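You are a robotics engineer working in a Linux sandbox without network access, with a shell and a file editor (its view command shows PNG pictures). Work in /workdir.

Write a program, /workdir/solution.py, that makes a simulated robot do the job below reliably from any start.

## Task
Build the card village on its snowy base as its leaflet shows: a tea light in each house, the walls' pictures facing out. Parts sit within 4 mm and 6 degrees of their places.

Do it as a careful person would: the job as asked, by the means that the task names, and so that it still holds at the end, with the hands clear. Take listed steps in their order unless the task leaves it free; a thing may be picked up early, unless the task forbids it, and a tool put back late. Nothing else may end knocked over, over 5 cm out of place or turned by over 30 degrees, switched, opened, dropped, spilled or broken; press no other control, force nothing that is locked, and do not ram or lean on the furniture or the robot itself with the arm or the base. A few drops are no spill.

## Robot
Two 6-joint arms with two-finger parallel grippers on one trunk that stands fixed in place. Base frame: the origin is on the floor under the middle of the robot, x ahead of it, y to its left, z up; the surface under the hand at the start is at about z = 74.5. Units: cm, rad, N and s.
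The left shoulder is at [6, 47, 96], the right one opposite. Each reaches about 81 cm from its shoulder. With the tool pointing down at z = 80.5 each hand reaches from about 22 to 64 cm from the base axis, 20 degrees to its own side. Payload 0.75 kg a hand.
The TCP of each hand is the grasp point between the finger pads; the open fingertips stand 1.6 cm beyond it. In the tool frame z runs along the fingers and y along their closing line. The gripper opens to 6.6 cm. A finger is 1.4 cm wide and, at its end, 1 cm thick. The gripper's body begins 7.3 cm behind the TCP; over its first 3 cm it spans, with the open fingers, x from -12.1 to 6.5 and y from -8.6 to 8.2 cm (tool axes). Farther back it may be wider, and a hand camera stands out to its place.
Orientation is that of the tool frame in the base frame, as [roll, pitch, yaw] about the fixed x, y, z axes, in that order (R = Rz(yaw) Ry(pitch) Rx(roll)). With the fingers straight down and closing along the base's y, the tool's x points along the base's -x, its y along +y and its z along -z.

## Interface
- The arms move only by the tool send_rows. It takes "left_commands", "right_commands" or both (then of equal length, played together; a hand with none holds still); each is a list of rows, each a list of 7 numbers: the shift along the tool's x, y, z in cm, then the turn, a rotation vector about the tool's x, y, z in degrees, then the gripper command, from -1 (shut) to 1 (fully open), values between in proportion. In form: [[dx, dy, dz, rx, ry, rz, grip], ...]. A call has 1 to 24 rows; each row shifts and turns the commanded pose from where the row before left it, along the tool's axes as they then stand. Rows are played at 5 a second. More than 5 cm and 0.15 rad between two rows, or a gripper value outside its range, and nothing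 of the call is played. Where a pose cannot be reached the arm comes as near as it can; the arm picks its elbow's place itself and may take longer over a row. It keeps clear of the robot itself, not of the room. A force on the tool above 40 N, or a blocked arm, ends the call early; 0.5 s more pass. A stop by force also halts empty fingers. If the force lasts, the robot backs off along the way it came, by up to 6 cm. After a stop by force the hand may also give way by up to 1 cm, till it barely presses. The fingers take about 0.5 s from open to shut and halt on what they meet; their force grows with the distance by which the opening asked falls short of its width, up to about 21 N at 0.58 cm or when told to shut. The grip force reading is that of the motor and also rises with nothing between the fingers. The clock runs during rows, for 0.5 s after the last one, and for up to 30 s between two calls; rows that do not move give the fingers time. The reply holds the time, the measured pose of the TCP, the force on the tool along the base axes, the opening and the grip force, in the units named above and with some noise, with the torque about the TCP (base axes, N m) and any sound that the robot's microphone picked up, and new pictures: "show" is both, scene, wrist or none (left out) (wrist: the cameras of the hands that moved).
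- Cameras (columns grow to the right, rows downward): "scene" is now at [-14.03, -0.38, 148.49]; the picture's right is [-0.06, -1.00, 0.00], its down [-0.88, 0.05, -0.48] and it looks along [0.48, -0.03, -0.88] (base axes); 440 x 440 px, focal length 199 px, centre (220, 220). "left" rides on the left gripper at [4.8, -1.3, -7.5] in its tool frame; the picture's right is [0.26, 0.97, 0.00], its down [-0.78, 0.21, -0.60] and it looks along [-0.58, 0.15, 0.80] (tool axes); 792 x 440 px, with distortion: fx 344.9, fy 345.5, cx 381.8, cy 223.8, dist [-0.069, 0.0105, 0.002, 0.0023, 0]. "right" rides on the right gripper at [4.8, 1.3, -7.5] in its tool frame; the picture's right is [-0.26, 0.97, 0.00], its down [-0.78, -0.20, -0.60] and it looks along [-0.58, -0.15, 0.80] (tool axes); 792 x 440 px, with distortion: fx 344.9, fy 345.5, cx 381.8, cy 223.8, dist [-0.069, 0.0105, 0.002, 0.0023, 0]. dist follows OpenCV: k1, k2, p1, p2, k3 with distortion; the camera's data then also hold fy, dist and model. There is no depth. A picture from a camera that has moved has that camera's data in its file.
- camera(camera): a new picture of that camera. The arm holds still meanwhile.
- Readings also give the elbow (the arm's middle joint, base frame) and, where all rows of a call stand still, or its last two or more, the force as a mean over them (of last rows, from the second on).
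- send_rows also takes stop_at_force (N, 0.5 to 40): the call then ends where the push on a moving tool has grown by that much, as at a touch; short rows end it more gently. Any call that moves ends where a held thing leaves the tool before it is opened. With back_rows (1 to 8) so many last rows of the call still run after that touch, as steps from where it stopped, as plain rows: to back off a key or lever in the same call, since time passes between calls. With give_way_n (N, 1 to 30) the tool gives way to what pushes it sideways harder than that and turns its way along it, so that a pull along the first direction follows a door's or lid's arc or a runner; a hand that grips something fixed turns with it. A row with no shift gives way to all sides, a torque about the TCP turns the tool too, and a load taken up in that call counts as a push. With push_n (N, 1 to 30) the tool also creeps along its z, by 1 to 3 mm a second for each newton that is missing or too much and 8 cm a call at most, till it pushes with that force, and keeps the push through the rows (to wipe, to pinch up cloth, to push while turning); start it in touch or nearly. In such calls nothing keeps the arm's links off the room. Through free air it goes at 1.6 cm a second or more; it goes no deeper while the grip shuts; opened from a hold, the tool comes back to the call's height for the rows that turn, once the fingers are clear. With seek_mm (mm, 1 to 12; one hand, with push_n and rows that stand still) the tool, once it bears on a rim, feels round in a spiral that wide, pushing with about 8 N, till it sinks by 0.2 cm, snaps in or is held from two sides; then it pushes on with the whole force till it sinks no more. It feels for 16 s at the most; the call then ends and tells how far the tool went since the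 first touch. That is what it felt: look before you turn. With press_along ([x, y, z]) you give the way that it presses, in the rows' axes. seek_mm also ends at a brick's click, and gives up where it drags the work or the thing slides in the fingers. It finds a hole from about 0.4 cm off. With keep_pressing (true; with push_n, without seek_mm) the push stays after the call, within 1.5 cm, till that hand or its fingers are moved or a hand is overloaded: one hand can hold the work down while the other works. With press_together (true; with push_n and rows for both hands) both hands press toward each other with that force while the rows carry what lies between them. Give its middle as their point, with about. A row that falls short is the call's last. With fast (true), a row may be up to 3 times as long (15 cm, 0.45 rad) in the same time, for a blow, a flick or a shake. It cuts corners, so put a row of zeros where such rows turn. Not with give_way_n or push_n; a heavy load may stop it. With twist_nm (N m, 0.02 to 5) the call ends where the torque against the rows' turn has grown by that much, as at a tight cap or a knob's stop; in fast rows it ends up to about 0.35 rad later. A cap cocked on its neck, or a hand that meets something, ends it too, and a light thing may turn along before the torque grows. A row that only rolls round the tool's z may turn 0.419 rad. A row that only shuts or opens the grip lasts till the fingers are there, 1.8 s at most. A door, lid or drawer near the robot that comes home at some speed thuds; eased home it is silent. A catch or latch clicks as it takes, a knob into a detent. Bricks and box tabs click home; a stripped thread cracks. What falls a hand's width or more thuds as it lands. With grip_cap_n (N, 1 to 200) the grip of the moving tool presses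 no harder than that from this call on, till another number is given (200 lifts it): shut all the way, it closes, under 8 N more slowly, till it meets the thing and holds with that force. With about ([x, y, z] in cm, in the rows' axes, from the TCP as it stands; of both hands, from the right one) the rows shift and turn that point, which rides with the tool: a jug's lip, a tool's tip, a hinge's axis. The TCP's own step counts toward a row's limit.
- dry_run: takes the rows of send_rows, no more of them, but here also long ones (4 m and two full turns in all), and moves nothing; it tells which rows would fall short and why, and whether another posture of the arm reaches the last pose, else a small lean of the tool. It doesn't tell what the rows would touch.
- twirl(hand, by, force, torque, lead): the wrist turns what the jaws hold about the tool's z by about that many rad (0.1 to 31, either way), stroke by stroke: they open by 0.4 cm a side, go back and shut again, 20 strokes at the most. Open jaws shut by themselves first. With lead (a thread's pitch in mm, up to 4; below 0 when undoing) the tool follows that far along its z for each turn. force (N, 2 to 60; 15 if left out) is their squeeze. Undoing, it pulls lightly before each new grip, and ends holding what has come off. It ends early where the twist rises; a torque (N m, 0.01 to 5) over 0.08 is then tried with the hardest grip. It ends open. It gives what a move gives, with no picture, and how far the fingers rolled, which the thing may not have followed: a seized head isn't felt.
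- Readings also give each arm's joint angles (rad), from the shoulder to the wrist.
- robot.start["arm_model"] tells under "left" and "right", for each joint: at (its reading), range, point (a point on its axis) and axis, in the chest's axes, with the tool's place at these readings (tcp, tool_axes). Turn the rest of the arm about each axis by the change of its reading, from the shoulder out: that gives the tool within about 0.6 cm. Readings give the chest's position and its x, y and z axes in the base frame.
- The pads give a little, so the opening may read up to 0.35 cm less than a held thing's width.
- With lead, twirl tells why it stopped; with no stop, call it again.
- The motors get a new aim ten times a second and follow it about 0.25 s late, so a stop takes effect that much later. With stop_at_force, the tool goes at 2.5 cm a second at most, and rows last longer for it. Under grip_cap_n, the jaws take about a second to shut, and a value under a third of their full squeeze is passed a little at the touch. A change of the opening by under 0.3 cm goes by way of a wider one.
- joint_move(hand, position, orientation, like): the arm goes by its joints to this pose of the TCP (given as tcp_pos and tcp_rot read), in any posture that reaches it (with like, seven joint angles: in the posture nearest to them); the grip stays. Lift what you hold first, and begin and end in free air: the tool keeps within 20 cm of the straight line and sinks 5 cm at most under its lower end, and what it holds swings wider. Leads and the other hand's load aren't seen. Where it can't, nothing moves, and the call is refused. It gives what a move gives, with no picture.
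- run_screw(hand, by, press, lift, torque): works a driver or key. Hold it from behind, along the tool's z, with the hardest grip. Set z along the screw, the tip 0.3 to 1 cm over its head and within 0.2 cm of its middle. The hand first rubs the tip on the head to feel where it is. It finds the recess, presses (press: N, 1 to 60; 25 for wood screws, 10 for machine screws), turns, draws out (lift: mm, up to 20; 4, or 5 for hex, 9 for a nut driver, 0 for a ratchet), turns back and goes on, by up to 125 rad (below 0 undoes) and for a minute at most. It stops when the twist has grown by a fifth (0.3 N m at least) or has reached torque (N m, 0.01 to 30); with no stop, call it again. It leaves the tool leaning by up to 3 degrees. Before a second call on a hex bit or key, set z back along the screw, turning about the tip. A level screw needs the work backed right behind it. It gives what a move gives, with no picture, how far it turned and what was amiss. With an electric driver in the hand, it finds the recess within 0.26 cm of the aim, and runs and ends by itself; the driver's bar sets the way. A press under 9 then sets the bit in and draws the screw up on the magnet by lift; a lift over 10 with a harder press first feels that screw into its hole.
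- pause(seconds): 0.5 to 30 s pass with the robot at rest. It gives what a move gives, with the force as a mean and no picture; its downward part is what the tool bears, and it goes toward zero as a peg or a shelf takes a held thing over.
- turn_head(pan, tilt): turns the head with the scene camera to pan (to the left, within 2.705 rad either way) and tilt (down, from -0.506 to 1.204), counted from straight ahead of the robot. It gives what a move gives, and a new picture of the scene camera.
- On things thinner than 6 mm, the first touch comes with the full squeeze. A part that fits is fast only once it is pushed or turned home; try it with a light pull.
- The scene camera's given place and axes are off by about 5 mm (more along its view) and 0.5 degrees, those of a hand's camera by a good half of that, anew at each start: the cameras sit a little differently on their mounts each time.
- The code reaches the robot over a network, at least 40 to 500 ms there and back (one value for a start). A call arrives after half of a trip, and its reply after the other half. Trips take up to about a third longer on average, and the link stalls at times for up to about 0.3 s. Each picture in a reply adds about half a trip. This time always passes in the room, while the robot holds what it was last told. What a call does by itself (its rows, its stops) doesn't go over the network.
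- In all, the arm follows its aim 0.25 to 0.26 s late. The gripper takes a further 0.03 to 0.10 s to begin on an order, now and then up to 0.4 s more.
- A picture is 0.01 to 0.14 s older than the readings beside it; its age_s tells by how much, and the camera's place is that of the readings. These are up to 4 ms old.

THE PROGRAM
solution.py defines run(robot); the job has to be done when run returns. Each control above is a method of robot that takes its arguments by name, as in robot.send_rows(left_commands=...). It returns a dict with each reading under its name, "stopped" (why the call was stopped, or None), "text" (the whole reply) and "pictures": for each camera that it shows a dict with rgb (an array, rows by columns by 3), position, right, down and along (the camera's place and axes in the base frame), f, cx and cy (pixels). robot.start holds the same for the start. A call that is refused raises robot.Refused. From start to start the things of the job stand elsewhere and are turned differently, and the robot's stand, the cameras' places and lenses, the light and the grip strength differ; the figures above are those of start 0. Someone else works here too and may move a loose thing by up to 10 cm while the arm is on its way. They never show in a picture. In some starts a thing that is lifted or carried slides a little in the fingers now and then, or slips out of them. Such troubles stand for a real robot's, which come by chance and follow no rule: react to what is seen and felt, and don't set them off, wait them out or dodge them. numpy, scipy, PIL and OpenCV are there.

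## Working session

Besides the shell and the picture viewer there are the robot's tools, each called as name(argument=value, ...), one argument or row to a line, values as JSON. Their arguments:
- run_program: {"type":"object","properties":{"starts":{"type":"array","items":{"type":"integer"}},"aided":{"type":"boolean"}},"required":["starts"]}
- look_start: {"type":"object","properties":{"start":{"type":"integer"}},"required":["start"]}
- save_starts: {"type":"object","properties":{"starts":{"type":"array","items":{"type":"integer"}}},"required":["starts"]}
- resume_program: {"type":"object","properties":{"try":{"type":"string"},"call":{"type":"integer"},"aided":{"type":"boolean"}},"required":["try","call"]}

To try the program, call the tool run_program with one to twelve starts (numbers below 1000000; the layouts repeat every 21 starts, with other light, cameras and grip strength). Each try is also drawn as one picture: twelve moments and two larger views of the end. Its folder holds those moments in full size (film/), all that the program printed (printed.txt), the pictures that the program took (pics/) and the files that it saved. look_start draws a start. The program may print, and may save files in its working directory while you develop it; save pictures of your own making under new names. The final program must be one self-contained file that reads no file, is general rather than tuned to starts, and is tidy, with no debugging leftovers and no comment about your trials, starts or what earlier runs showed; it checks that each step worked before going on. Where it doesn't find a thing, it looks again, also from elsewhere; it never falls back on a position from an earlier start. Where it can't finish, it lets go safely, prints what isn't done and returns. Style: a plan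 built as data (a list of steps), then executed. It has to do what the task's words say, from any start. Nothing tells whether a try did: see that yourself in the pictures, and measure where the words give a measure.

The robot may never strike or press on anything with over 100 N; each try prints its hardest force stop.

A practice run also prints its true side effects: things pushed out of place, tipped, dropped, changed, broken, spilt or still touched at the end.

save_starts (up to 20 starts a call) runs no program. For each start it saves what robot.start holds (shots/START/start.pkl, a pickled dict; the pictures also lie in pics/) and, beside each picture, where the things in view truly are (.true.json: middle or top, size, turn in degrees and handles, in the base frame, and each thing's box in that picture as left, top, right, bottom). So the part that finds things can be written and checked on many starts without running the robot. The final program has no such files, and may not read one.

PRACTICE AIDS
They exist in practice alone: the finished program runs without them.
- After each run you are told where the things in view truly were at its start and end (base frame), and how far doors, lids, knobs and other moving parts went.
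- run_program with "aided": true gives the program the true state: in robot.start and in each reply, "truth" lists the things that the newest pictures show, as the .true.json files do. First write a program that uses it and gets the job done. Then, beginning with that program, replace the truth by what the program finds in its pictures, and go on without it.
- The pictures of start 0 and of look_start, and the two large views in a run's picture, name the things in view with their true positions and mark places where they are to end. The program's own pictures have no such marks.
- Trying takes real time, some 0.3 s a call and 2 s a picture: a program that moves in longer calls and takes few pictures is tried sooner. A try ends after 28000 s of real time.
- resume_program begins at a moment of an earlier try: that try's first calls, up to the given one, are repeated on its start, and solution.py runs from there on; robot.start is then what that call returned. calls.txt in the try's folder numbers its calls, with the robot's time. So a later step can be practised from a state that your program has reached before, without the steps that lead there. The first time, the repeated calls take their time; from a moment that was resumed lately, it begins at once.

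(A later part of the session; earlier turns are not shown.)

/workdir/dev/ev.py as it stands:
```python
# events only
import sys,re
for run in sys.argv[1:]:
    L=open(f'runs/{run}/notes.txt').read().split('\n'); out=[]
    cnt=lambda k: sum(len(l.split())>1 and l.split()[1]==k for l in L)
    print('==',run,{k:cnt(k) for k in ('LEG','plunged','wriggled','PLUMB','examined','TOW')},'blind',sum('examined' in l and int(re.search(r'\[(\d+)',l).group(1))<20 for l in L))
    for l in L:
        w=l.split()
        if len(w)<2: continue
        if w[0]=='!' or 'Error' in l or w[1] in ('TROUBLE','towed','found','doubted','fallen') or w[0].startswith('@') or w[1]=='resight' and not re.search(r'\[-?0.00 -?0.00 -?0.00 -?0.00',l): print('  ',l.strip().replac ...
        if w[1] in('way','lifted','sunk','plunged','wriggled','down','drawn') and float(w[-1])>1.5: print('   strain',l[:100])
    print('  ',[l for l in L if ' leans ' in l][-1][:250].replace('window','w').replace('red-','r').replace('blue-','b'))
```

run_program(
  starts=[20,173,174,175,176,178,183,184,186,187],
)

```text
start 20: the program ran to its end; ended at 2764 s after 904 calls; force stops 0; side effects: none; picture: runs/029_start20/film.png
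truly, at the start (base frame, cm): village base middle [34.9, -12.6, 75.4], turned -87.0 degrees; battery tea light middle [46.7, -11.4, 76.3], turned -4.0 degrees; snowy roof middle [37.6, 10.8, 77.5], turned -109.0 degrees; door wall middle [53.7, -16.5, 79.6], turned -92.0 degrees; gable wall middle [60.1, -10.3, 79.6], turned -92.0 degrees; window wall middle [54.6, 8.7, 78.0], turned -92.0 degrees; window wall middle [53.1, -33.2, 78.0], turned -92.0 degrees; battery tea light middle [30.1, -37.7, 76.3], turned -79.0 degrees; snowy roof middle [41.3, -37.8, 77.5], turned -98.0 degrees; door wall middle [60.8, 6.5, 80.6], turned -92.0 degrees; gable wall middle [59.5, -27.1, 80.6], turned -92.0 degrees; window wall middle [59.8, -18.7, 79.0], turned -92.0 degrees; window wall middle [54.0, -8.1, 79.0], turned -92.0 degrees; short fir half middle [54.3, 0.3, 78.5], turned -92.0 degrees; tall fir half middle [60.4, -1.9, 79.7], turned -92.0 degrees; short fir half middle [53.4, -24.9, 78.5], turned -92.0 degrees
truly, at the end (base frame, cm): village base middle [34.9, -12.6, 75.4], turned -87.0 degrees; snowy roof middle [35.8, -7.6, 83.3], turned -87.0 degrees; door wall middle [32.7, -7.8, 79.6], turned -87.0 degrees; window wall middle [35.6, -4.7, 78.0], turned -177.0 degrees; snowy roof middle [36.3, -17.4, 85.3], turned 92.0 degrees; door wall middle [33.4, -17.5, 80.6], turned -87.0 degrees; gable wall middle [39.2, -17.3, 80.6], turned 93.0 degrees; window wall middle [36.1, -14.5, 79.0], turned -177.0 degrees; window wall middle [36.4, -20.4, 79.0], turned 3.0 degrees; short fir half middle [32.0, -0.1, 78.5], turned -87.0 degrees; tall fir half middle [32.1, -0.2, 80.6], turned 3.0 degrees; short fir half middle [33.3, -25.3, 78.5], turned 93.0 degrees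; tall fir half middle [33.3, -25.3, 80.6], turned 3.0 degrees; folded red t-shirt middle [45.2, 28.5, 77.6], turned -89.0 degrees; hook-backed envelope middle [37.2, -46.8, 75.9], turned -90.0 degrees; folded red t-shirt middle [45.5, 28.9, 75.5], turned -91.0 degrees
Setback: no hand can take the blue door to its place.
The village is built.
calls 904 real 4759 pic 414 move 2436 cpu 781 MB 324

start 173: the program ran to its end; ended at 2838 s after 972 calls; force stops 0; side effects: none; picture: runs/029_start173/film.png
truly, at the start (base frame, cm): village base middle [38.2, -9.3, 75.4], turned 94.0 degrees; battery tea light middle [27.2, 17.5, 76.3], turned 132.0 degrees; snowy roof middle [41.1, 13.5, 77.5], turned -101.0 degrees; door wall middle [51.9, -10.2, 79.6], turned -90.0 degrees; gable wall middle [58.1, -3.8, 79.6], turned -90.0 degrees; window wall middle [51.9, 15.0, 78.0], turned -90.0 degrees; window wall middle [51.9, -27.0, 78.0], turned -90.0 degrees; battery tea light middle [38.6, -32.0, 76.3], turned 85.0 degrees; snowy roof middle [70.2, -22.0, 77.5], turned -103.0 degrees; door wall middle [58.1, 13.0, 80.6], turned -90.0 degrees; gable wall middle [58.1, -20.6, 80.6], turned -90.0 degrees; window wall middle [58.1, -12.2, 79.0], turned -90.0 degrees; window wall middle [51.9, -1.8, 79.0], turned -90.0 degrees; short fir half middle [51.9, 6.6, 78.5], turned -90.0 degrees; tall fir half middle [58.1, 4.6, 79.7], turned -90.0 degrees; short fir half middle [51.9, -18.6, 78.5], turned -90.0 degrees
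truly, at the end (base frame, cm): village base middle [38.1, -9.3, 75.4], turned 94.0 degrees; snowy roof middle [36.5, -4.5, 85.3], turned 95.0 degrees; door wall middle [40.3, -14.1, 79.6], turned 95.0 degrees; gable wall middle [34.4, -14.5, 79.6], turned -86.0 degrees; window wall middle [37.6, -17.2, 78.0], turned 4.0 degrees; snowy roof middle [37.3, -14.3, 83.3], turned -86.0 degrees; door wall middle [39.5, -4.3, 80.6], turned 95.0 degrees; gable wall middle [33.6, -4.8, 80.6], turned -86.0 degrees; window wall middle [36.3, -1.5, 79.0], turned -176.0 degrees; short fir half middle [39.4, 3.4, 78.5], turned -86.0 degrees; tall fir half middle [39.4, 3.4, 80.6], turned 4.0 degrees; short fir half middle [41.3, -21.6, 78.5], turned 94.0 degrees; tall fir half middle [41.4, -21.6, 80.6], turned -176.0 degrees; hook-backed envelope middle [37.2, -41.8, 75.9], turned -90.0 degrees; folded red t-shirt middle [45.2, 33.5, 77.6], turned -89.0 degrees; envelope rest middle [41.5, -41.8, 75.1], turned 0.0 degrees
Setback: the red door has fallen.
The village is built.
calls 972 real 5015 pic 460 move 2581 cpu 827 MB 313

start 174: the program ran to its end; ended at 2743 s after 945 calls; force stops 0; side effects: none; picture: runs/029_start174/film.png
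truly, at the start (base frame, cm): village base middle [37.6, 1.0, 75.4], turned -100.0 degrees; battery tea light middle [29.3, 22.9, 76.3], turned 74.0 degrees; snowy roof middle [65.8, 14.2, 77.5], turned -151.0 degrees; door wall middle [50.3, -4.4, 79.6], turned -89.0 degrees; gable wall middle [56.4, 2.2, 79.6], turned -89.0 degrees; window wall middle [49.7, 20.8, 78.0], turned -89.0 degrees; window wall middle [50.7, -21.2, 78.0], turned -89.0 degrees; battery tea light middle [32.6, -29.9, 76.3], turned 80.0 degrees; snowy roof middle [41.5, -23.9, 77.5], turned -98.0 degrees; door wall middle [55.9, 19.0, 80.6], turned -89.0 degrees; gable wall middle [56.8, -14.6, 80.6], turned -89.0 degrees; window wall middle [56.6, -6.2, 79.0], turned -89.0 degrees; window wall middle [50.1, 4.0, 79.0], turned -89.0 degrees; short fir half middle [49.9, 12.4, 78.5], turned -89.0 degrees; tall fir half middle [56.2, 10.6, 79.7], turned -89.0 degrees; short fir half middle [50.5, -12.8, 78.5], turned -89.0 degrees
truly, at the end (base frame, cm): village base middle [37.6, 1.0, 75.4], turned -100.0 degrees; snowy roof middle [39.6, 5.6, 83.3], turned -100.0 degrees; door wall middle [36.7, 6.1, 79.6], turned -100.0 degrees; gable wall middle [42.5, 5.1, 79.6], turned 80.0 degrees; window wall middle [40.1, 8.5, 78.0], turned 170.0 degrees; snowy roof middle [37.9, -4.0, 85.3], turned 80.0 degrees; door wall middle [34.9, -3.5, 80.6], turned -100.0 degrees; gable wall middle [40.8, -4.6, 80.6], turned 79.0 degrees; window wall middle [38.4, -1.1, 79.0], turned 170.0 degrees; short fir half middle [37.7, 13.8, 78.5], turned -100.0 degrees; tall fir half middle [37.7, 13.8, 80.6], turned 170.0 degrees; short fir half middle [33.1, -11.0, 78.5], turned -100.0 degrees; tall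 fir half middle [33.2, -10.9, 80.6], turned -10.0 degrees; hook-backed envelope middle [37.2, -36.8, 75.9], turned -90.0 degrees; envelope rest middle [41.5, -36.8, 75.1], turned 0.0 degrees; folded red t-shirt middle [45.2, 38.5, 77.6], turned -89.0 degrees
Setback: the blue window is not seen in the fingers.
The village is built.
calls 945 real 4641 pic 448 move 2603 cpu 628 MB 313

start 175: the program ran to its end; ended at 2724 s after 971 calls; force stops 0; side effects: none; picture: runs/029_start175/film.png
truly, at the start (base frame, cm): village base middle [34.3, 1.3, 75.4], turned -83.0 degrees; battery tea light middle [31.0, 24.4, 76.3], turned -169.0 degrees; snowy roof middle [40.0, 26.5, 77.5], turned -94.0 degrees; door wall middle [51.1, 1.3, 79.6], turned -90.0 degrees; gable wall middle [57.4, 7.6, 79.6], turned -90.0 degrees; window wall middle [51.3, 26.5, 78.0], turned -90.0 degrees; window wall middle [51.1, -15.5, 78.0], turned -90.0 degrees; battery tea light middle [37.2, -24.9, 76.3], turned 11.0 degrees; snowy roof middle [72.2, -21.2, 77.5], turned -3.0 degrees; door wall middle [57.4, 24.4, 80.6], turned -90.0 degrees; gable wall middle [57.3, -9.2, 80.6], turned -90.0 degrees; window wall middle [57.3, -0.8, 79.0], turned -90.0 degrees; window wall middle [51.2, 9.7, 79.0], turned -90.0 degrees; short fir half middle [51.2, 18.1, 78.5], turned -90.0 degrees; tall fir half middle [57.4, 16.0, 79.7], turned -90.0 degrees; short fir half middle [51.1, -7.1, 78.5], turned -90.0 degrees
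truly, at the end (base frame, cm): village base middle [34.3, 1.3, 75.4], turned -83.0 degrees; snowy roof middle [34.8, 6.3, 83.3], turned 97.0 degrees; door wall middle [32.0, 6.0, 79.6], turned -83.0 degrees; gable wall middle [37.9, 6.7, 79.6], turned 97.0 degrees; window wall middle [34.6, 9.3, 78.0], turned -173.0 degrees; snowy roof middle [36.0, -3.4, 85.3], turned 96.0 degrees; door wall middle [33.1, -3.7, 80.6], turned -83.0 degrees; short fir half middle [30.7, 13.6, 78.5], turned -83.0 degrees; tall fir half middle [30.7, 13.7, 80.6], turned 7.0 degrees; short fir half middle [33.6, -11.4, 78.5], turned -83.0 degrees; tall fir half middle [33.5, -11.4, 80.6], turned 7.0 degrees; hook-backed envelope middle [36.9, -30.4, 75.9], turned -83.0 degrees; envelope rest middle [41.5, -32.2, 75.1], turned 2.0 degrees; folded red t-shirt middle [45.2, 43.5, 77.6], turned -89.0 degrees; hook-backed envelope middle [45.8, -32.0, 75.9], turned -88.0 degrees; scored flipbook cover middle [42.0, -43.0, 75.1], turned to 6.9 degrees (shut 90.0, open 0.0)
truly, parts that move: scored flipbook cover turns from 90 (shut) to 0 (open) degrees: 6.9 at the start, 6.9 to 6.9 on the way, 6.9 at the end
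The village is built.
calls 971 real 4676 pic 438 move 2471 cpu 750 MB 312

start 176: the program ran to its end; ended at 2849 s after 878 calls; force stops 0; side effects: none; picture: runs/029_start176/film.png
truly, at the start (base frame, cm): village base middle [40.4, -2.9, 75.4], turned 89.0 degrees; battery tea light middle [29.2, 14.7, 76.3], turned 36.0 degrees; snowy roof middle [39.9, 19.6, 77.5], turned -88.0 degrees; door wall middle [50.8, -3.9, 79.6], turned -89.0 degrees; gable wall middle [56.9, 2.7, 79.6], turned -89.0 degrees; window wall middle [50.3, 21.3, 78.0], turned -89.0 degrees; window wall middle [51.1, -20.7, 78.0], turned -89.0 degrees; battery tea light middle [29.4, -11.8, 76.3], turned -18.0 degrees; snowy roof middle [39.6, -25.9, 77.5], turned -82.0 degrees; door wall middle [56.6, 19.4, 80.6], turned -89.0 degrees; gable wall middle [57.2, -14.1, 80.6], turned -89.0 degrees; window wall middle [57.1, -5.7, 79.0], turned -89.0 degrees; window wall middle [50.7, 4.5, 79.0], turned -89.0 degrees; short fir half middle [50.5, 12.9, 78.5], turned -89.0 degrees; tall fir half middle [56.7, 11.1, 79.7], turned -89.0 degrees; short fir half middle [51.0, -12.3, 78.5], turned -89.0 degrees
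truly, at the end (base frame, cm): village base middle [40.4, -2.8, 75.4], turned 89.0 degrees; snowy roof middle [39.2, 2.1, 85.3], turned -90.0 degrees; gable wall middle [36.1, -7.6, 79.6], turned -91.0 degrees; snowy roof middle [39.0, -7.7, 83.3], turned -91.0 degrees; door wall middle [42.2, 2.1, 80.6], turned 89.0 degrees; gable wall middle [36.3, 2.1, 80.6], turned -90.0 degrees; window wall middle [39.3, 5.1, 79.0], turned 179.0 degrees; short fir half middle [42.7, 9.7, 78.5], turned -91.0 degrees; tall fir half middle [42.7, 9.7, 80.6], turned -1.0 degrees; short fir half middle [42.4, -15.4, 78.5], turned 89.0 degrees; tall fir half middle [42.4, -15.4, 80.6], turned 179.0 degrees; hook-backed envelope middle [37.2, -36.8, 75.9], turned -90.0 degrees; folded red t-shirt middle [45.2, 38.5, 77.6], turned -89.0 degrees; envelope rest middle [41.5, -36.8, 75.1], turned 0.0 degrees; hook-backed envelope middle [45.8, -36.8, 75.9], turned -90.0 degrees; folded red t-shirt middle [45.5, 38.9, 75.5], turned -91.0 degrees
The village is built.
calls 878 real 4502 pic 421 move 2572 cpu 602 MB 331

start 178: the program ran to its end; ended at 2913 s after 989 calls; force stops 0; side effects: none; picture: runs/029_start178/film.png
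truly, at the start (base frame, cm): village base middle [34.7, -8.8, 75.4], turned -96.0 degrees; battery tea light middle [36.9, 14.7, 76.3], turned -157.0 degrees; snowy roof middle [66.4, 11.4, 77.5], turned -156.0 degrees; door wall middle [51.9, -10.2, 79.6], turned -90.0 degrees; gable wall middle [58.1, -3.8, 79.6], turned -90.0 degrees; window wall middle [51.9, 15.0, 78.0], turned -90.0 degrees; window wall middle [51.9, -27.0, 78.0], turned -90.0 degrees; battery tea light middle [33.5, -34.8, 76.3], turned 86.0 degrees; snowy roof middle [43.1, -32.3, 77.5], turned 157.0 degrees; door wall middle [58.1, 13.0, 80.6], turned -90.0 degrees; gable wall middle [58.1, -20.6, 80.6], turned -90.0 degrees; window wall middle [58.1, -12.2, 79.0], turned -90.0 degrees; window wall middle [51.9, -1.8, 79.0], turned -90.0 degrees; short fir half middle [51.9, 6.6, 78.5], turned -90.0 degrees; tall fir half middle [58.1, 4.6, 79.7], turned -90.0 degrees; short fir half middle [51.9, -18.6, 78.5], turned -90.0 degrees
truly, at the end (base frame, cm): village base middle [34.7, -8.9, 75.4], turned -96.0 degrees; snowy roof middle [36.4, -4.1, 83.3], turned -96.0 degrees; door wall middle [33.4, -3.9, 79.6], turned -96.0 degrees; gable wall middle [39.3, -4.4, 79.6], turned 84.0 degrees; window wall middle [36.6, -1.2, 78.0], turned 174.0 degrees; snowy roof middle [35.5, -13.9, 85.3], turned 84.0 degrees; door wall middle [32.4, -13.6, 80.6], turned -96.0 degrees; gable wall middle [38.3, -14.2, 80.6], turned 84.0 degrees; window wall middle [35.1, -16.8, 79.0], turned -6.0 degrees; window wall middle [35.7, -10.9, 79.0], turned 174.0 degrees; short fir half middle [33.7, 3.9, 78.5], turned -96.0 degrees; tall fir half middle [33.7, 3.9, 80.6], turned -6.0 degrees; short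 fir half middle [31.2, -21.1, 78.5], turned -96.0 degrees; tall fir half middle [31.2, -21.2, 80.6], turned -5.0 degrees; hook-backed envelope middle [37.2, -41.8, 75.9], turned -90.0 degrees; folded red t-shirt middle [45.2, 33.5, 77.6], turned -89.0 degrees
Setback: the red window is not seen in the fingers.
The village is built.
calls 989 real 4630 pic 444 move 2713 cpu 624 MB 312

start 183: the program ran to its end; ended at 2835 s after 971 calls; force stops 0; side effects: none; picture: runs/029_start183/film.png
truly, at the start (base frame, cm): village base middle [36.3, 8.3, 75.4], turned -91.0 degrees; battery tea light middle [33.3, 31.8, 76.3], turned -96.0 degrees; snowy roof middle [41.3, 30.7, 77.5], turned -96.0 degrees; door wall middle [51.8, 1.3, 79.6], turned -86.0 degrees; gable wall middle [57.6, 8.1, 79.6], turned -86.0 degrees; window wall middle [50.0, 26.4, 78.0], turned -86.0 degrees; window wall middle [53.0, -15.5, 78.0], turned -86.0 degrees; battery tea light middle [29.3, -13.5, 76.3], turned -83.0 degrees; snowy roof middle [41.5, -14.7, 77.5], turned -166.0 degrees; door wall middle [56.4, 24.9, 80.6], turned -86.0 degrees; gable wall middle [58.8, -8.6, 80.6], turned -86.0 degrees; window wall middle [58.2, -0.3, 79.0], turned -86.0 degrees; window wall middle [51.2, 9.7, 79.0], turned -86.0 degrees; short fir half middle [50.6, 18.0, 78.5], turned -86.0 degrees; tall fir half middle [57.0, 16.5, 79.7], turned -86.0 degrees; short fir half middle [52.4, -7.1, 78.5], turned -86.0 degrees
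truly, at the end (base frame, cm): village base middle [36.2, 8.4, 75.4], turned -91.0 degrees; snowy roof middle [37.4, 13.3, 83.3], turned 90.0 degrees; door wall middle [34.5, 13.3, 79.6], turned -90.0 degrees; gable wall middle [40.4, 13.3, 79.6], turned 90.0 degrees; window wall middle [37.4, 16.3, 78.0], turned 179.0 degrees; snowy roof middle [37.3, 3.5, 85.3], turned 89.0 degrees; door wall middle [34.3, 3.5, 80.6], turned -91.0 degrees; window wall middle [37.3, 6.5, 79.0], turned 179.0 degrees; short fir half middle [34.2, 21.1, 78.5], turned -91.0 degrees; tall fir half middle [34.2, 21.1, 80.6], turned -1.0 degrees; short fir half middle [33.9, -4.1, 78.5], turned -91.0 degrees; tall fir half middle [33.9, -4.1, 80.6], turned 0.0 degrees; hook-backed envelope middle [37.2, -26.8, 75.9], turned -90.0 degrees; scored flipbook cover middle [42.0, -38.0, 75.1], turned to 6.9 degrees (shut 90.0, open 0.0); envelope rest middle [41.5, -26.8, 75.1], turned 0.0 degrees; scored flipbook pocket middle [34.1, -48.4, 75.1], turned to 20.0 degrees (shut 90.0, open 0.0)
truly, parts that move: scored flipbook cover turns from 90 (shut) to 0 (open) degrees: 6.9 at the start, 6.9 to 6.9 on the way, 6.9 at the end; scored flipbook pocket turns from 90 (shut) to 0 (open) degrees: 20 at the start, 20 to 20 on the way, 20 at the end
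Setback: the tall sits askew.
Setback: no hand can set the short straight.
Setback: no hand can set the short straight.
Setback: no hand can set the short straight.
Setback: no hand can set the short straight.
Setback: no hand can set the short straight.
Setback: no hand can set the short straight.
Setback: no hand can set the short straight.
Setback: no hand can set the short straight.
Setback: no hand can set the short straight.
Setback: no hand can set the short straight.
The village is built.
calls 971 real 5156 pic 452 move 2599 cpu 910 MB 312

start 184: the program ran to its end; ended at 3307 s after 1024 calls; force stops 0; side effects: none; picture: runs/029_start184/film.png
truly, at the start (base frame, cm): village base middle [32.7, 5.0, 75.4], turned -90.0 degrees; battery tea light middle [37.1, 26.5, 76.3], turned -72.0 degrees; snowy roof middle [66.9, 18.1, 77.5], turned -174.0 degrees; door wall middle [51.9, -0.2, 79.6], turned -90.0 degrees; gable wall middle [58.1, 6.2, 79.6], turned -90.0 degrees; window wall middle [51.9, 25.0, 78.0], turned -90.0 degrees; window wall middle [51.9, -17.0, 78.0], turned -90.0 degrees; battery tea light middle [31.2, -19.5, 76.3], turned 94.0 degrees; snowy roof middle [42.4, -17.7, 77.5], turned 7.0 degrees; door wall middle [58.1, 23.0, 80.6], turned -90.0 degrees; gable wall middle [58.1, -10.6, 80.6], turned -90.0 degrees; window wall middle [58.1, -2.2, 79.0], turned -90.0 degrees; window wall middle [51.9, 8.2, 79.0], turned -90.0 degrees; short fir half middle [51.9, 16.6, 78.5], turned -90.0 degrees; tall fir half middle [58.1, 14.6, 79.7], turned -90.0 degrees; short fir half middle [51.9, -8.6, 78.5], turned -90.0 degrees
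truly, at the end (base frame, cm): village base middle [32.5, 5.2, 75.4], turned -90.0 degrees; snowy roof middle [33.7, 10.1, 83.3], turned 91.0 degrees; door wall middle [30.8, 10.1, 79.6], turned -89.0 degrees; window wall middle [33.7, 7.1, 78.0], turned 0.0 degrees; snowy roof middle [33.9, 0.3, 85.3], turned 90.0 degrees; door wall middle [30.8, 0.3, 80.6], turned -89.0 degrees; window wall middle [33.7, 3.3, 79.0], turned -180.0 degrees; short fir half middle [30.3, 17.7, 78.5], turned -90.0 degrees; tall fir half middle [30.3, 17.7, 80.6], turned -180.0 degrees; short fir half middle [30.5, -7.5, 78.5], turned -90.0 degrees; tall fir half middle [30.5, -7.5, 80.6], turned 1.0 degrees; hook-backed envelope middle [37.2, -31.8, 75.9], turned -90.0 degrees; envelope rest middle [41.5, -31.8, 75.1], turned 0.0 degrees; folded red t-shirt middle [45.2, 43.5, 77.6], turned -89.0 degrees; hook-backed envelope middle [45.8, -31.8, 75.9], turned -90.0 degrees; scored flipbook cover middle [42.0, -43.0, 75.1], turned to 6.9 degrees (shut 90.0, open 0.0)
truly, parts that move: scored flipbook cover turns from 90 (shut) to 0 (open) degrees: 6.9 at the start, 6.9 to 6.9 on the way, 6.9 at the end
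The village is built.
calls 1024 real 5019 pic 472 move 2885 cpu 710 MB 315

start 186: the program ran to its end; ended at 2849 s after 943 calls; force stops 0; side effects: none; picture: runs/029_start186/film.png
truly, at the start (base frame, cm): village base middle [35.1, 8.9, 75.4], turned -93.0 degrees; battery tea light middle [30.5, 31.1, 76.3], turned -85.0 degrees; snowy roof middle [42.2, 31.2, 77.5], turned -90.0 degrees; door wall middle [50.7, 2.3, 79.6], turned -91.0 degrees; gable wall middle [57.0, 8.6, 79.6], turned -91.0 degrees; window wall middle [51.2, 27.5, 78.0], turned -91.0 degrees; window wall middle [50.3, -14.5, 78.0], turned -91.0 degrees; battery tea light middle [38.5, -13.6, 76.3], turned -19.0 degrees; snowy roof middle [65.6, -7.4, 77.5], turned 101.0 degrees; door wall middle [57.4, 25.4, 80.6], turned -91.0 degrees; gable wall middle [56.7, -8.2, 80.6], turned -91.0 degrees; window wall middle [56.8, 0.2, 79.0], turned -91.0 degrees; window wall middle [50.9, 10.7, 79.0], turned -91.0 degrees; short fir half middle [51.0, 19.1, 78.5], turned -91.0 degrees; tall fir half middle [57.2, 17.0, 79.7], turned -91.0 degrees; short fir half middle [50.5, -6.1, 78.5], turned -91.0 degrees
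truly, at the end (base frame, cm): village base middle [35.1, 8.9, 75.4], turned -93.0 degrees; snowy roof middle [36.5, 13.7, 83.3], turned 88.0 degrees; door wall middle [33.6, 13.8, 79.6], turned -93.0 degrees; window wall middle [36.7, 16.7, 78.0], turned 177.0 degrees; snowy roof middle [36.0, 4.0, 85.3], turned 88.0 degrees; door wall middle [33.2, 4.1, 80.6], turned -93.0 degrees; gable wall middle [39.0, 3.8, 80.6], turned 87.0 degrees; window wall middle [36.3, 6.9, 79.0], turned 177.0 degrees; short fir half middle [33.5, 21.6, 78.5], turned -93.0 degrees; tall fir half middle [33.5, 21.6, 80.6], turned -3.0 degrees; short fir half middle [32.4, -3.5, 78.5], turned -93.0 degrees; tall fir half middle [32.4, -3.5, 80.6], turned 177.0 degrees; hook-backed envelope middle [37.2, -26.8, 75.9], turned -90.0 degrees; scored flipbook cover middle [42.0, -38.0, 75.1], turned to 6.9 degrees (shut 90.0, open 0.0); envelope rest middle [41.5, -26.8, 75.1], turned 0.0 degrees; scored flipbook pocket middle [34.1, -48.4, 75.1], turned to 20.0 degrees (shut 90.0, open 0.0)
truly, parts that move: scored flipbook cover turns from 90 (shut) to 0 (open) degrees: 6.9 at the start, 6.9 to 6.9 on the way, 6.9 at the end; scored flipbook pocket turns from 90 (shut) to 0 (open) degrees: 20 at the start, 20 to 20 on the way, 20 at the end
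The village is built.
calls 943 real 4579 pic 448 move 2558 cpu 608 MB 311

start 187: the program ran to its end; ended at 2650 s after 930 calls; force stops 0; side effects: none; picture: runs/029_start187/film.png
truly, at the start (base frame, cm): village base middle [35.8, -2.8, 75.4], turned -88.0 degrees; battery tea light middle [27.1, 30.4, 76.3], turned 45.0 degrees; snowy roof middle [36.9, 20.9, 77.5], turned -73.0 degrees; door wall middle [51.6, -4.7, 79.6], turned -93.0 degrees; gable wall middle [58.1, 1.4, 79.6], turned -93.0 degrees; window wall middle [52.8, 20.5, 78.0], turned -93.0 degrees; window wall middle [50.7, -21.5, 78.0], turned -93.0 degrees; battery tea light middle [32.5, -24.2, 76.3], turned 83.0 degrees; snowy roof middle [42.7, -27.1, 77.5], turned -90.0 degrees; door wall middle [58.9, 18.2, 80.6], turned -93.0 degrees; gable wall middle [57.2, -15.4, 80.6], turned -93.0 degrees; window wall middle [57.7, -7.0, 79.0], turned -93.0 degrees; window wall middle [52.0, 3.7, 79.0], turned -93.0 degrees; short fir half middle [52.4, 12.1, 78.5], turned -93.0 degrees; tall fir half middle [58.5, 9.8, 79.7], turned -93.0 degrees; short fir half middle [51.1, -13.1, 78.5], turned -93.0 degrees
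truly, at the end (base frame, cm): village base middle [35.8, -2.7, 75.4], turned -88.0 degrees; snowy roof middle [36.7, 2.2, 83.3], turned 92.0 degrees; door wall middle [33.8, 2.1, 79.6], turned -88.0 degrees; window wall middle [36.6, 5.2, 78.0], turned -178.0 degrees; snowy roof middle [37.2, -7.6, 85.3], turned 92.0 degrees; door wall middle [34.2, -7.7, 80.6], turned -88.0 degrees; gable wall middle [40.1, -7.5, 80.6], turned 92.0 degrees; window wall middle [37.1, -4.6, 79.0], turned -178.0 degrees; short fir half middle [33.0, 9.7, 78.5], turned -88.0 degrees; tall fir half middle [33.1, 9.7, 80.6], turned 3.0 degrees; short fir half middle [34.1, -15.4, 78.5], turned 92.0 degrees; tall fir half middle [34.2, -15.4, 80.6], turned 3.0 degrees; hook-backed envelope middle [37.2, -36.8, 75.9], turned -90.0 degrees; envelope rest middle [41.5, -36.8, 75.1], turned 0.0 degrees; folded red t-shirt middle [45.2, 38.5, 77.6], turned -89.0 degrees; hook-backed envelope middle [45.8, -36.8, 75.9], turned -90.0 degrees
The village is built.
calls 930 real 4925 pic 418 move 2426 cpu 867 MB 312
```

```bash
cd /workdir; python dev/ev.py 029_start{20,173,174,175,176,178,183,184,186,187} | cut -c1-170; python dev/ins.py 029
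```

```text
== 029_start20 {'LEG': 17, 'plunged': 18, 'wriggled': 0, 'PLUMB': 4, 'examined': 27, 'TOW': 1} blind 0
   288 TROUBLE no hand can take the blue door to its place
   @deliver  @deliver
   316 found rack [0.32 -0.18 -0.01 -0.00 -0.01 -1.19] [53.79 -12.21 75.89] [0.00 -0.00 1.00]
   316 towed [0.06 -0.38 -0.01 -0.01 -0.02 -0.63]
   900 leans rw:0.1 short:-0.1 bw:0.3 rdoor:0.4? short:-0.0 rw:0.1 bdoor:0.1 rgable:0.1 bw:0.0 bgable:0.1
== 029_start173 {'LEG': 20, 'plunged': 20, 'wriggled': 0, 'PLUMB': 4, 'examined': 29, 'TOW': 1} blind 2
   strain 168 drawn 3.43
   180 found rack [-0.52 1.22 -0.02 0.00 -0.01 -0.51] [53.74 -6.56 75.88] [0.00 0.00 1.00]
   226 TROUBLE the red door has fallen
   @tow  @track
   230 found red door [-2.33 -0.73 0.75 69.96 -68.21 -68.21] [48.33 -10.46 76.05] [0.00 1.00 -0.00]
   965 leans rw:-0.6? short:-0.0 bw:0.4? rdoor:-0.2 short:0.3 rw:-0.2? bdoor:-0.2 rgable:0.1 bw:0.1 bgable:0.1
== 029_start174 {'LEG': 21, 'plunged': 21, 'wriggled': 2, 'PLUMB': 3, 'examined': 20, 'TOW': 0} blind 0
   472 TROUBLE the blue window is not seen in the fingers
   @carry  @put  @lower  @insert  @check_load
   strain 500 plunged [0.23 0.33 1.97 0.97 -0.52 -0.26] 1.98
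   502 resight blue window 62 228 128 [-0.09 0.01 -1.90 0.62 1.25 -0.24]
   938 leans rw:-0.0? short:0.2 bw:-0.0 rdoor:0.0 short:-0.1 rw:-0.0 bdoor:0.1 rgable:-0.1 bw:-0.1? bgable:0.0
== 029_start175 {'LEG': 19, 'plunged': 18, 'wriggled': 0, 'PLUMB': 5, 'examined': 19, 'TOW': 0} blind 0
   899 resight tall 73 181 143 [-0.28 -0.04 -0.45 -0.16 0.65 -1.26]
   964 leans rw:0.1? short:0.0 bw:0.1 rdoor:-0.1 short:0.3 rw:0.2 bdoor:-0.3 rgable:-0.0 bw:0.1? bgable:-0.0
== 029_start176 {'LEG': 17, 'plunged': 15, 'wriggled': 4, 'PLUMB': 5, 'examined': 22, 'TOW': 0} blind 0
   871 leans rw:-0.0? short:-0.2 bw:0.2 rdoor:-0.3 short:-0.1 rw:0.5? bdoor:-0.0 rgable:-0.1 bw:-0.1 bgable:0.1
== 029_start178 {'LEG': 20, 'plunged': 18, 'wriggled': 1, 'PLUMB': 5, 'examined': 30, 'TOW': 0} blind 0
   425 TROUBLE the red window is not seen in the fingers
   @carry  @put  @lower  @insert  @check_load
   983 leans rw:0.3 short:-0.0 bw:0.3 rdoor:-0.0 short:-0.1 rw:0.2? bdoor:-0.0 rgable:-0.2 bw:-0.0 bgable:-0.0
== 029_start183 {'LEG': 20, 'plunged': 18, 'wriggled': 0, 'PLUMB': 4, 'examined': 25, 'TOW': 1} blind 1
   179 found rack [-0.41 0.19 -0.01 0.00 0.01 1.35] [54.26 6.33 75.89] [-0.00 0.00 1.00]
   179 towed [-0.39 0.48 -0.01 0.00 0.01 1.75]
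   913 resight tall 14 194 135 [0.11 0.31 0.31 -0.35 3.16 0.37]
   913 TROUBLE the tall sits askew
   @work  @inspect  @straighten  @track  @<genexpr>  @rests_at  @check_placed
   918 TROUBLE no hand can set the short straight
   @straighten  @plumb
   918 TROUBLE no hand can set the short straight
   @straighten  @plumb
   918 TROUBLE no hand can set the short straight
   @straighten  @plumb
   918 TROUBLE no hand can set the short straight
   @straighten  @plumb
   918 TROUBLE no hand can set the short straight
   @straighten  @plumb
   918 TROUBLE no hand can set the short straight
   @straighten  @plumb
   918 TROUBLE no hand can set the short straight
   @straighten  @plumb
   918 TROUBLE no hand can set the short straight
   @straighten  @plumb
   918 TROUBLE no hand can set the short straight
   @straighten  @plumb
   918 TROUBLE no hand can set the short straight
   @straighten  @plumb
   965 leans rw:0.2? short:-0.9 bw:0.1 rdoor:-0.2 short:-0.5 rw:0.2? bdoor:0.1 rgable:-0.1 bw:0.0 bgable:0.1
== 029_start184 {'LEG': 20, 'plunged': 18, 'wriggled': 0, 'PLUMB': 4, 'examined': 29, 'TOW': 1} blind 0
   strain 694 drawn 1.58
   704 found rack [-0.24 -0.22 -0.01 -0.01 0.02 0.73] [53.88 -0.06 75.89] [-0.00 -0.00 1.00]
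   704 towed [-0.15 -0.09 -0.01 -0.01 0.01 0.41]
   1021 leans rw:0.2 short:-0.1 bw:0.1 rdoor:0.0? short:-0.0 rw:0.1 bdoor:0.1 rgable:0.0 bw:-0.1? bgable:-0.0
== 029_start186 {'LEG': 19, 'plunged': 17, 'wriggled': 1, 'PLUMB': 4, 'examined': 29, 'TOW': 0} blind 0
   941 leans rw:0.1? short:-0.1 bw:0.3 rdoor:-0.2? short:-0.5 rw:0.0 bdoor:-0.1 rgable:0.3 bw:0.3 bgable:0.1
== 029_start187 {'LEG': 19, 'plunged': 18, 'wriggled': 1, 'PLUMB': 4, 'examined': 20, 'TOW': 1} blind 0
   strain 175 drawn 2.00
   191 found rack [-0.00 -0.03 -0.01 0.00 0.00 -0.62] [51.81 -0.95 75.89] [-0.00 0.00 1.00]
   191 towed [-0.19 0.27 -0.01 -0.00 -0.00 -0.79]
   479 doubted roof 2 180
   499 found roof [1.53 9.85 0.00 0.01 0.00 -4.29] [31.72 -25.01 74.48] [-0.00 0.00 1.00]
   927 leans rw:0.2? short:-0.1 bw:0.1 rdoor:0.0? short:0.2 rw:0.0? bdoor:-0.2 rgable:-0.0 bw:-0.0 bgable:0.1
light 20 {1: 19, 2: 1} wriggle 0 hold rms [0.08 0.02 0.13 0.3  0.37 0.  ]
red door 11 {1: 11} wriggle 2 hold rms [0.18 0.04 0.21 0.13 0.51 0.08]
blue gable 14 {1: 13, 2: 1} wriggle 0 hold rms [0.09 0.02 0.2  0.03 0.18 0.02]
red gable 16 {1: 16} wriggle 0 hold rms [0.12 0.02 0.15 0.04 0.3  0.03]
blue door 11 {1: 10, 3: 1} wriggle 0 hold rms [0.1  0.01 0.14 0.03 0.27 0.03]
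blue window 33 {1: 30, 2: 2, 3: 1} wriggle 3 hold rms [0.17 0.02 0.23 0.03 0.71 0.02]
red window 26 {1: 25, 2: 1} wriggle 1 hold rms [0.08 0.02 0.13 0.03 0.33 0.01]
roof 20 {0: 20} wriggle 0 hold rms [0.06 0.11 0.14 0.71 0.61 0.35]
short 20 {1: 20} wriggle 2 hold rms [0.13 0.02 0.24 0.03 0.38 0.01]
tall 21 {1: 21} wriggle 1 hold rms [0.14 0.02 0.23 0.04 0.34 0.01]
029_start173 435 blue window right 2 0 ['[2 4]', '[53 62]'] [-0.1  -0.    0.21  0.02  0.13 -0.  ]
029_start173 593 red window right 2 0 ['[28 30]', '[44 49]'] [ 0.15 -0.01  0.01  0.   -0.07 -0.02]
029_start174 485 blue window left 3 0 ['[4 40]', '[56 188]'] [-0.35 -0.02  0.19 -0.02  3.49  0.02]
029_start187 529 blue window right 2 0 ['[10 15]', '[146 183]'] [ 0.15  0.    0.27  0.01 -0.03  0.01]
029_start20 316 blue door left 3 0 ['[11 11]', '[198 215]'] [ 0.02 -0.02  0.01  0.01  0.02 -0.01]
```

```bash
cd /workdir && f(){ awk -v a=$2 -v b=$3 '$1>=a && $1<=b' runs/029_start$1/notes.txt | grep -v "candidate" | sed 's/window/w/g; s/red-/r/g; s/blue-/b/g' | cut -c1-150; echo; }; f 174 452 545; f 178 405 445
```

```text
452 shut 0.17 [-0.02 0.03 0.12 -0.11 0.19 0.11]
453 lifted [0.04 -0.04 -0.17 0.05 -0.36 0.03] 0.29
460 leans rw:-0.0? rdoor:5.5 rw:0.2 bdoor:5.5 rgable:5.5 bgable:5.5
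460 resight blue w 38 89 79.40 [0.00 0.00 0.00 0.00 0.00 0.00]
460 load [9 23] [29 66] 0.17
460 hover [-0.06 0.20 -0.50 0.12 1.06 -0.24] hold [-0.05 0.00 0.04 0.01 1.13 -0.00]
461 way [-0.02 0.09 -0.35 0.05 0.09 -0.22] 0.22
462 way [-0.05 0.14 -0.23 0.34 0.10 -0.25] 0.22
463 leans rw:-0.0? rdoor:5.5 rw:0.3 bdoor:5.5 rgable:5.4 bgable:5.5
463 resight blue w 34 69 74.20 [0.00 0.00 0.00 0.00 0.00 0.00]
463 load [10 23] [24 46] 0.17
464 way [-0.09 0.21 0.50 0.39 0.46 -0.18] 0.51
465 settled [-0.03 0.04 1.22 -0.12 0.16 -0.26]
466 plunged [-0.05 0.14 1.20 0.05 0.22 -0.16] 0.89
467 sunk [-0.15 0.58 1.17 0.63 0.29 -0.20] 0.89
468 wriggled [-0.15 0.84 1.15 0.68 0.47 -0.61] 0.71
469 leans rw:-0.0? rdoor:5.5 rw:0.3 bdoor:5.5 rgable:5.4 bgable:5.5
469 resight blue w 13 69 46.90 [0.00 0.00 0.00 0.00 0.00 0.00]
469 load [3 32] [10 37] 0.27
472 TROUBLE the blue w is not seen in the fingers
480 leans rw:-0.0? rdoor:5.7 rw:0.0 bdoor:5.7 rgable:5.4? bgable:5.5?
480 examined blue door [194 200]
485 leans rw:-0.0? rdoor:5.7 rw:0.0 bdoor:5.6 rgable:5.6 bgable:5.5
485 examined blue gable [148 168]
485 schedule ['blue w:2.2', 'blue w:2.3']
485 LEG blue w left [0.21 -0.00 -6.39 -0.00 2.88 0.00]
496 leans rw:-0.0? rdoor:5.7 rw:0.0 bdoor:5.6 rgable:5.6 bgable:5.5
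496 resight blue w 60 228 108.00 [0.00 0.00 0.00 0.00 0.00 0.00]
496 load [4 40] [56 188] 0.19
496 hover [-0.41 0.45 0.32 0.70 3.25 -0.03] hold [-0.35 -0.02 0.19 -0.02 3.49 0.02]
497 way [0.16 0.63 0.78 1.13 -0.34 -0.09] 0.57
499 settled [0.23 0.54 2.00 1.26 -0.74 -0.14]
500 plunged [0.23 0.33 1.97 0.97 -0.52 -0.26] 1.98
502 leans rw:-0.0? rdoor:5.7 rw:0.0 bdoor:5.6 rgable:5.6 bgable:5.5
502 resight blue w 62 228 128 [-0.09 0.01 -1.90 0.62 1.25 -0.24]
503 leans rw:-0.0? rdoor:5.7 rw:0.0 bdoor:5.6 rgable:5.6 bgable:5.5
503 load [8 40] [147 187] 0.22
506 settled [0.15 0.01 1.28 0.78 0.75 0.36]
507 plunged [0.01 -0.22 0.80 0.14 1.01 0.45] 0.40
509 leans rw:-0.0? rdoor:5.7 rw:0.0 bdoor:5.6 rgable:5.6 bgable:5.5
509 load [31 35] [185 203] 0.19
511 settled [-0.04 0.05 1.05 0.02 -0.92 -0.48]
512 plunged [-0.07 -0.15 0.70 -0.27 -0.70 -0.60] 0.44
513 sunk [-0.05 -0.24 -0.04 -0.91 -0.43 -0.60] 0.11
514 leans rw:-0.0? rdoor:5.7 rw:0.0 bdoor:5.6 rgable:5.6 bgable:5.5
514 load [17 31] [155 187] 0.19
514 in [0.11 -0.23 0.01 -0.82 -1.52 -0.49]
514 down [0.11 -0.23 0.01 -0.82 -1.52 -0.49] 0.02
517 leans rw:-0.0? rdoor:5.7 rw:0.0 bdoor:5.6 rgable:5.6 bgable:5.5
517 placed [200 223] [-0.01 0.00 -0.03 0.17 0.00 -0.03]
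517 LEG blue w left [-0.00 0.00 -6.60 -7.85 0.00 -179.83]
526 leans rw:-0.0? rdoor:5.7 rw:0.0 bdoor:5.6 rgable:5.6 bgable:5.5
526 before blue w [21 25] 3.60
528 shut 0.20 [-0.04 0.02 0.44 -0.01 0.12 0.19]
529 lifted [0.09 -0.00 -0.11 -0.08 -0.30 0.01] 0.13
536 leans rw:-0.0? rdoor:5.5 rw:0.0 bdoor:5.6 rgable:5.6 bgable:5.5
536 resight blue w 30 64 69.00 [0.00 0.00 0.00 0.00 0.00 0.00]
536 load [16 23] [14 41] 0.20
536 hover [0.11 0.08 -0.33 -0.10 0.27 -0.04] hold [0.02 0.01 0.54 0.05 0.81 -0.01]
537 way [0.13 -0.06 -0.49 -0.19 -0.14 0.02] 0.20
540 way [0.12 -0.02 -0.39 -0.07 -0.24 -0.01] 0.11
541 leans rw:-0.0? rdoor:5.4 rw:0.3 bdoor:5.4 rgable:5.6 bgable:5.5
541 load [9 19] [41 49] 0.20
542 way [0.03 -0.07 -0.29 -0.02 -0.20 0.17] 0.07
545 settled [0.11 -0.07 0.92 -0.08 -0.09 0.06]

406 shut 0.19 [-0.10 -0.09 -0.07 -0.14 0.19 0.30]
407 lifted [-0.01 0.02 -0.33 0.02 -0.13 0.05] 0.33
414 leans rw:0.6 rdoor:5.6 bdoor:5.4 rgable:5.6 bgable:5.5
414 load [4 11] [33 53] 0.19
414 hover [0.11 0.06 -0.27 0.15 -0.95 0.18] hold [-0.00 0.03 -0.01 0.03 -1.37 -0.01]
415 way [0.00 0.09 -0.13 0.27 -0.13 0.17] 0.12
416 way [0.04 0.15 -0.16 0.29 -0.11 0.06] 0.09
418 leans rw:0.6 rdoor:5.5 bdoor:5.4 rgable:5.6 bgable:5.5
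418 load [8 12] [25 40] 0.19
419 way [0.07 0.07 -0.25 0.11 0.01 0.14] 0.11
419 settled [0.07 0.07 1.00 0.11 0.01 0.14]
420 plunged [-0.10 -0.05 0.59 -0.29 0.02 0.15] 0.35
421 sunk [-0.02 -0.03 -0.03 -0.80 0.21 0.27] 0.07
422 leans rw:0.6 rdoor:5.6 bdoor:5.4 rgable:5.6 bgable:5.6
422 resight red w 3 30 33.90 [0.00 0.00 0.00 0.00 0.00 0.00]
422 load [3 12] [0 18] 0.19
425 TROUBLE the red w is not seen in the fingers
433 leans rw:0.3 rdoor:5.9 bdoor:5.6 rgable:5.6? bgable:5.6
433 examined red door [110 122]
437 leans rw:0.3 rdoor:5.8 bdoor:5.6 rgable:5.6? bgable:5.6
437 examined red gable [49 63]
445 leans rw:0.4 rdoor:5.8 bdoor:5.6 rgable:5.6 bgable:5.5
445 examined red gable [130 144]
445 schedule ['red w:2.2', 'blue w:2.2', 'blue w:2.2']
445 LEG red w right [0.04 0.00 -4.61 -0.00 0.11 -0.00]
```

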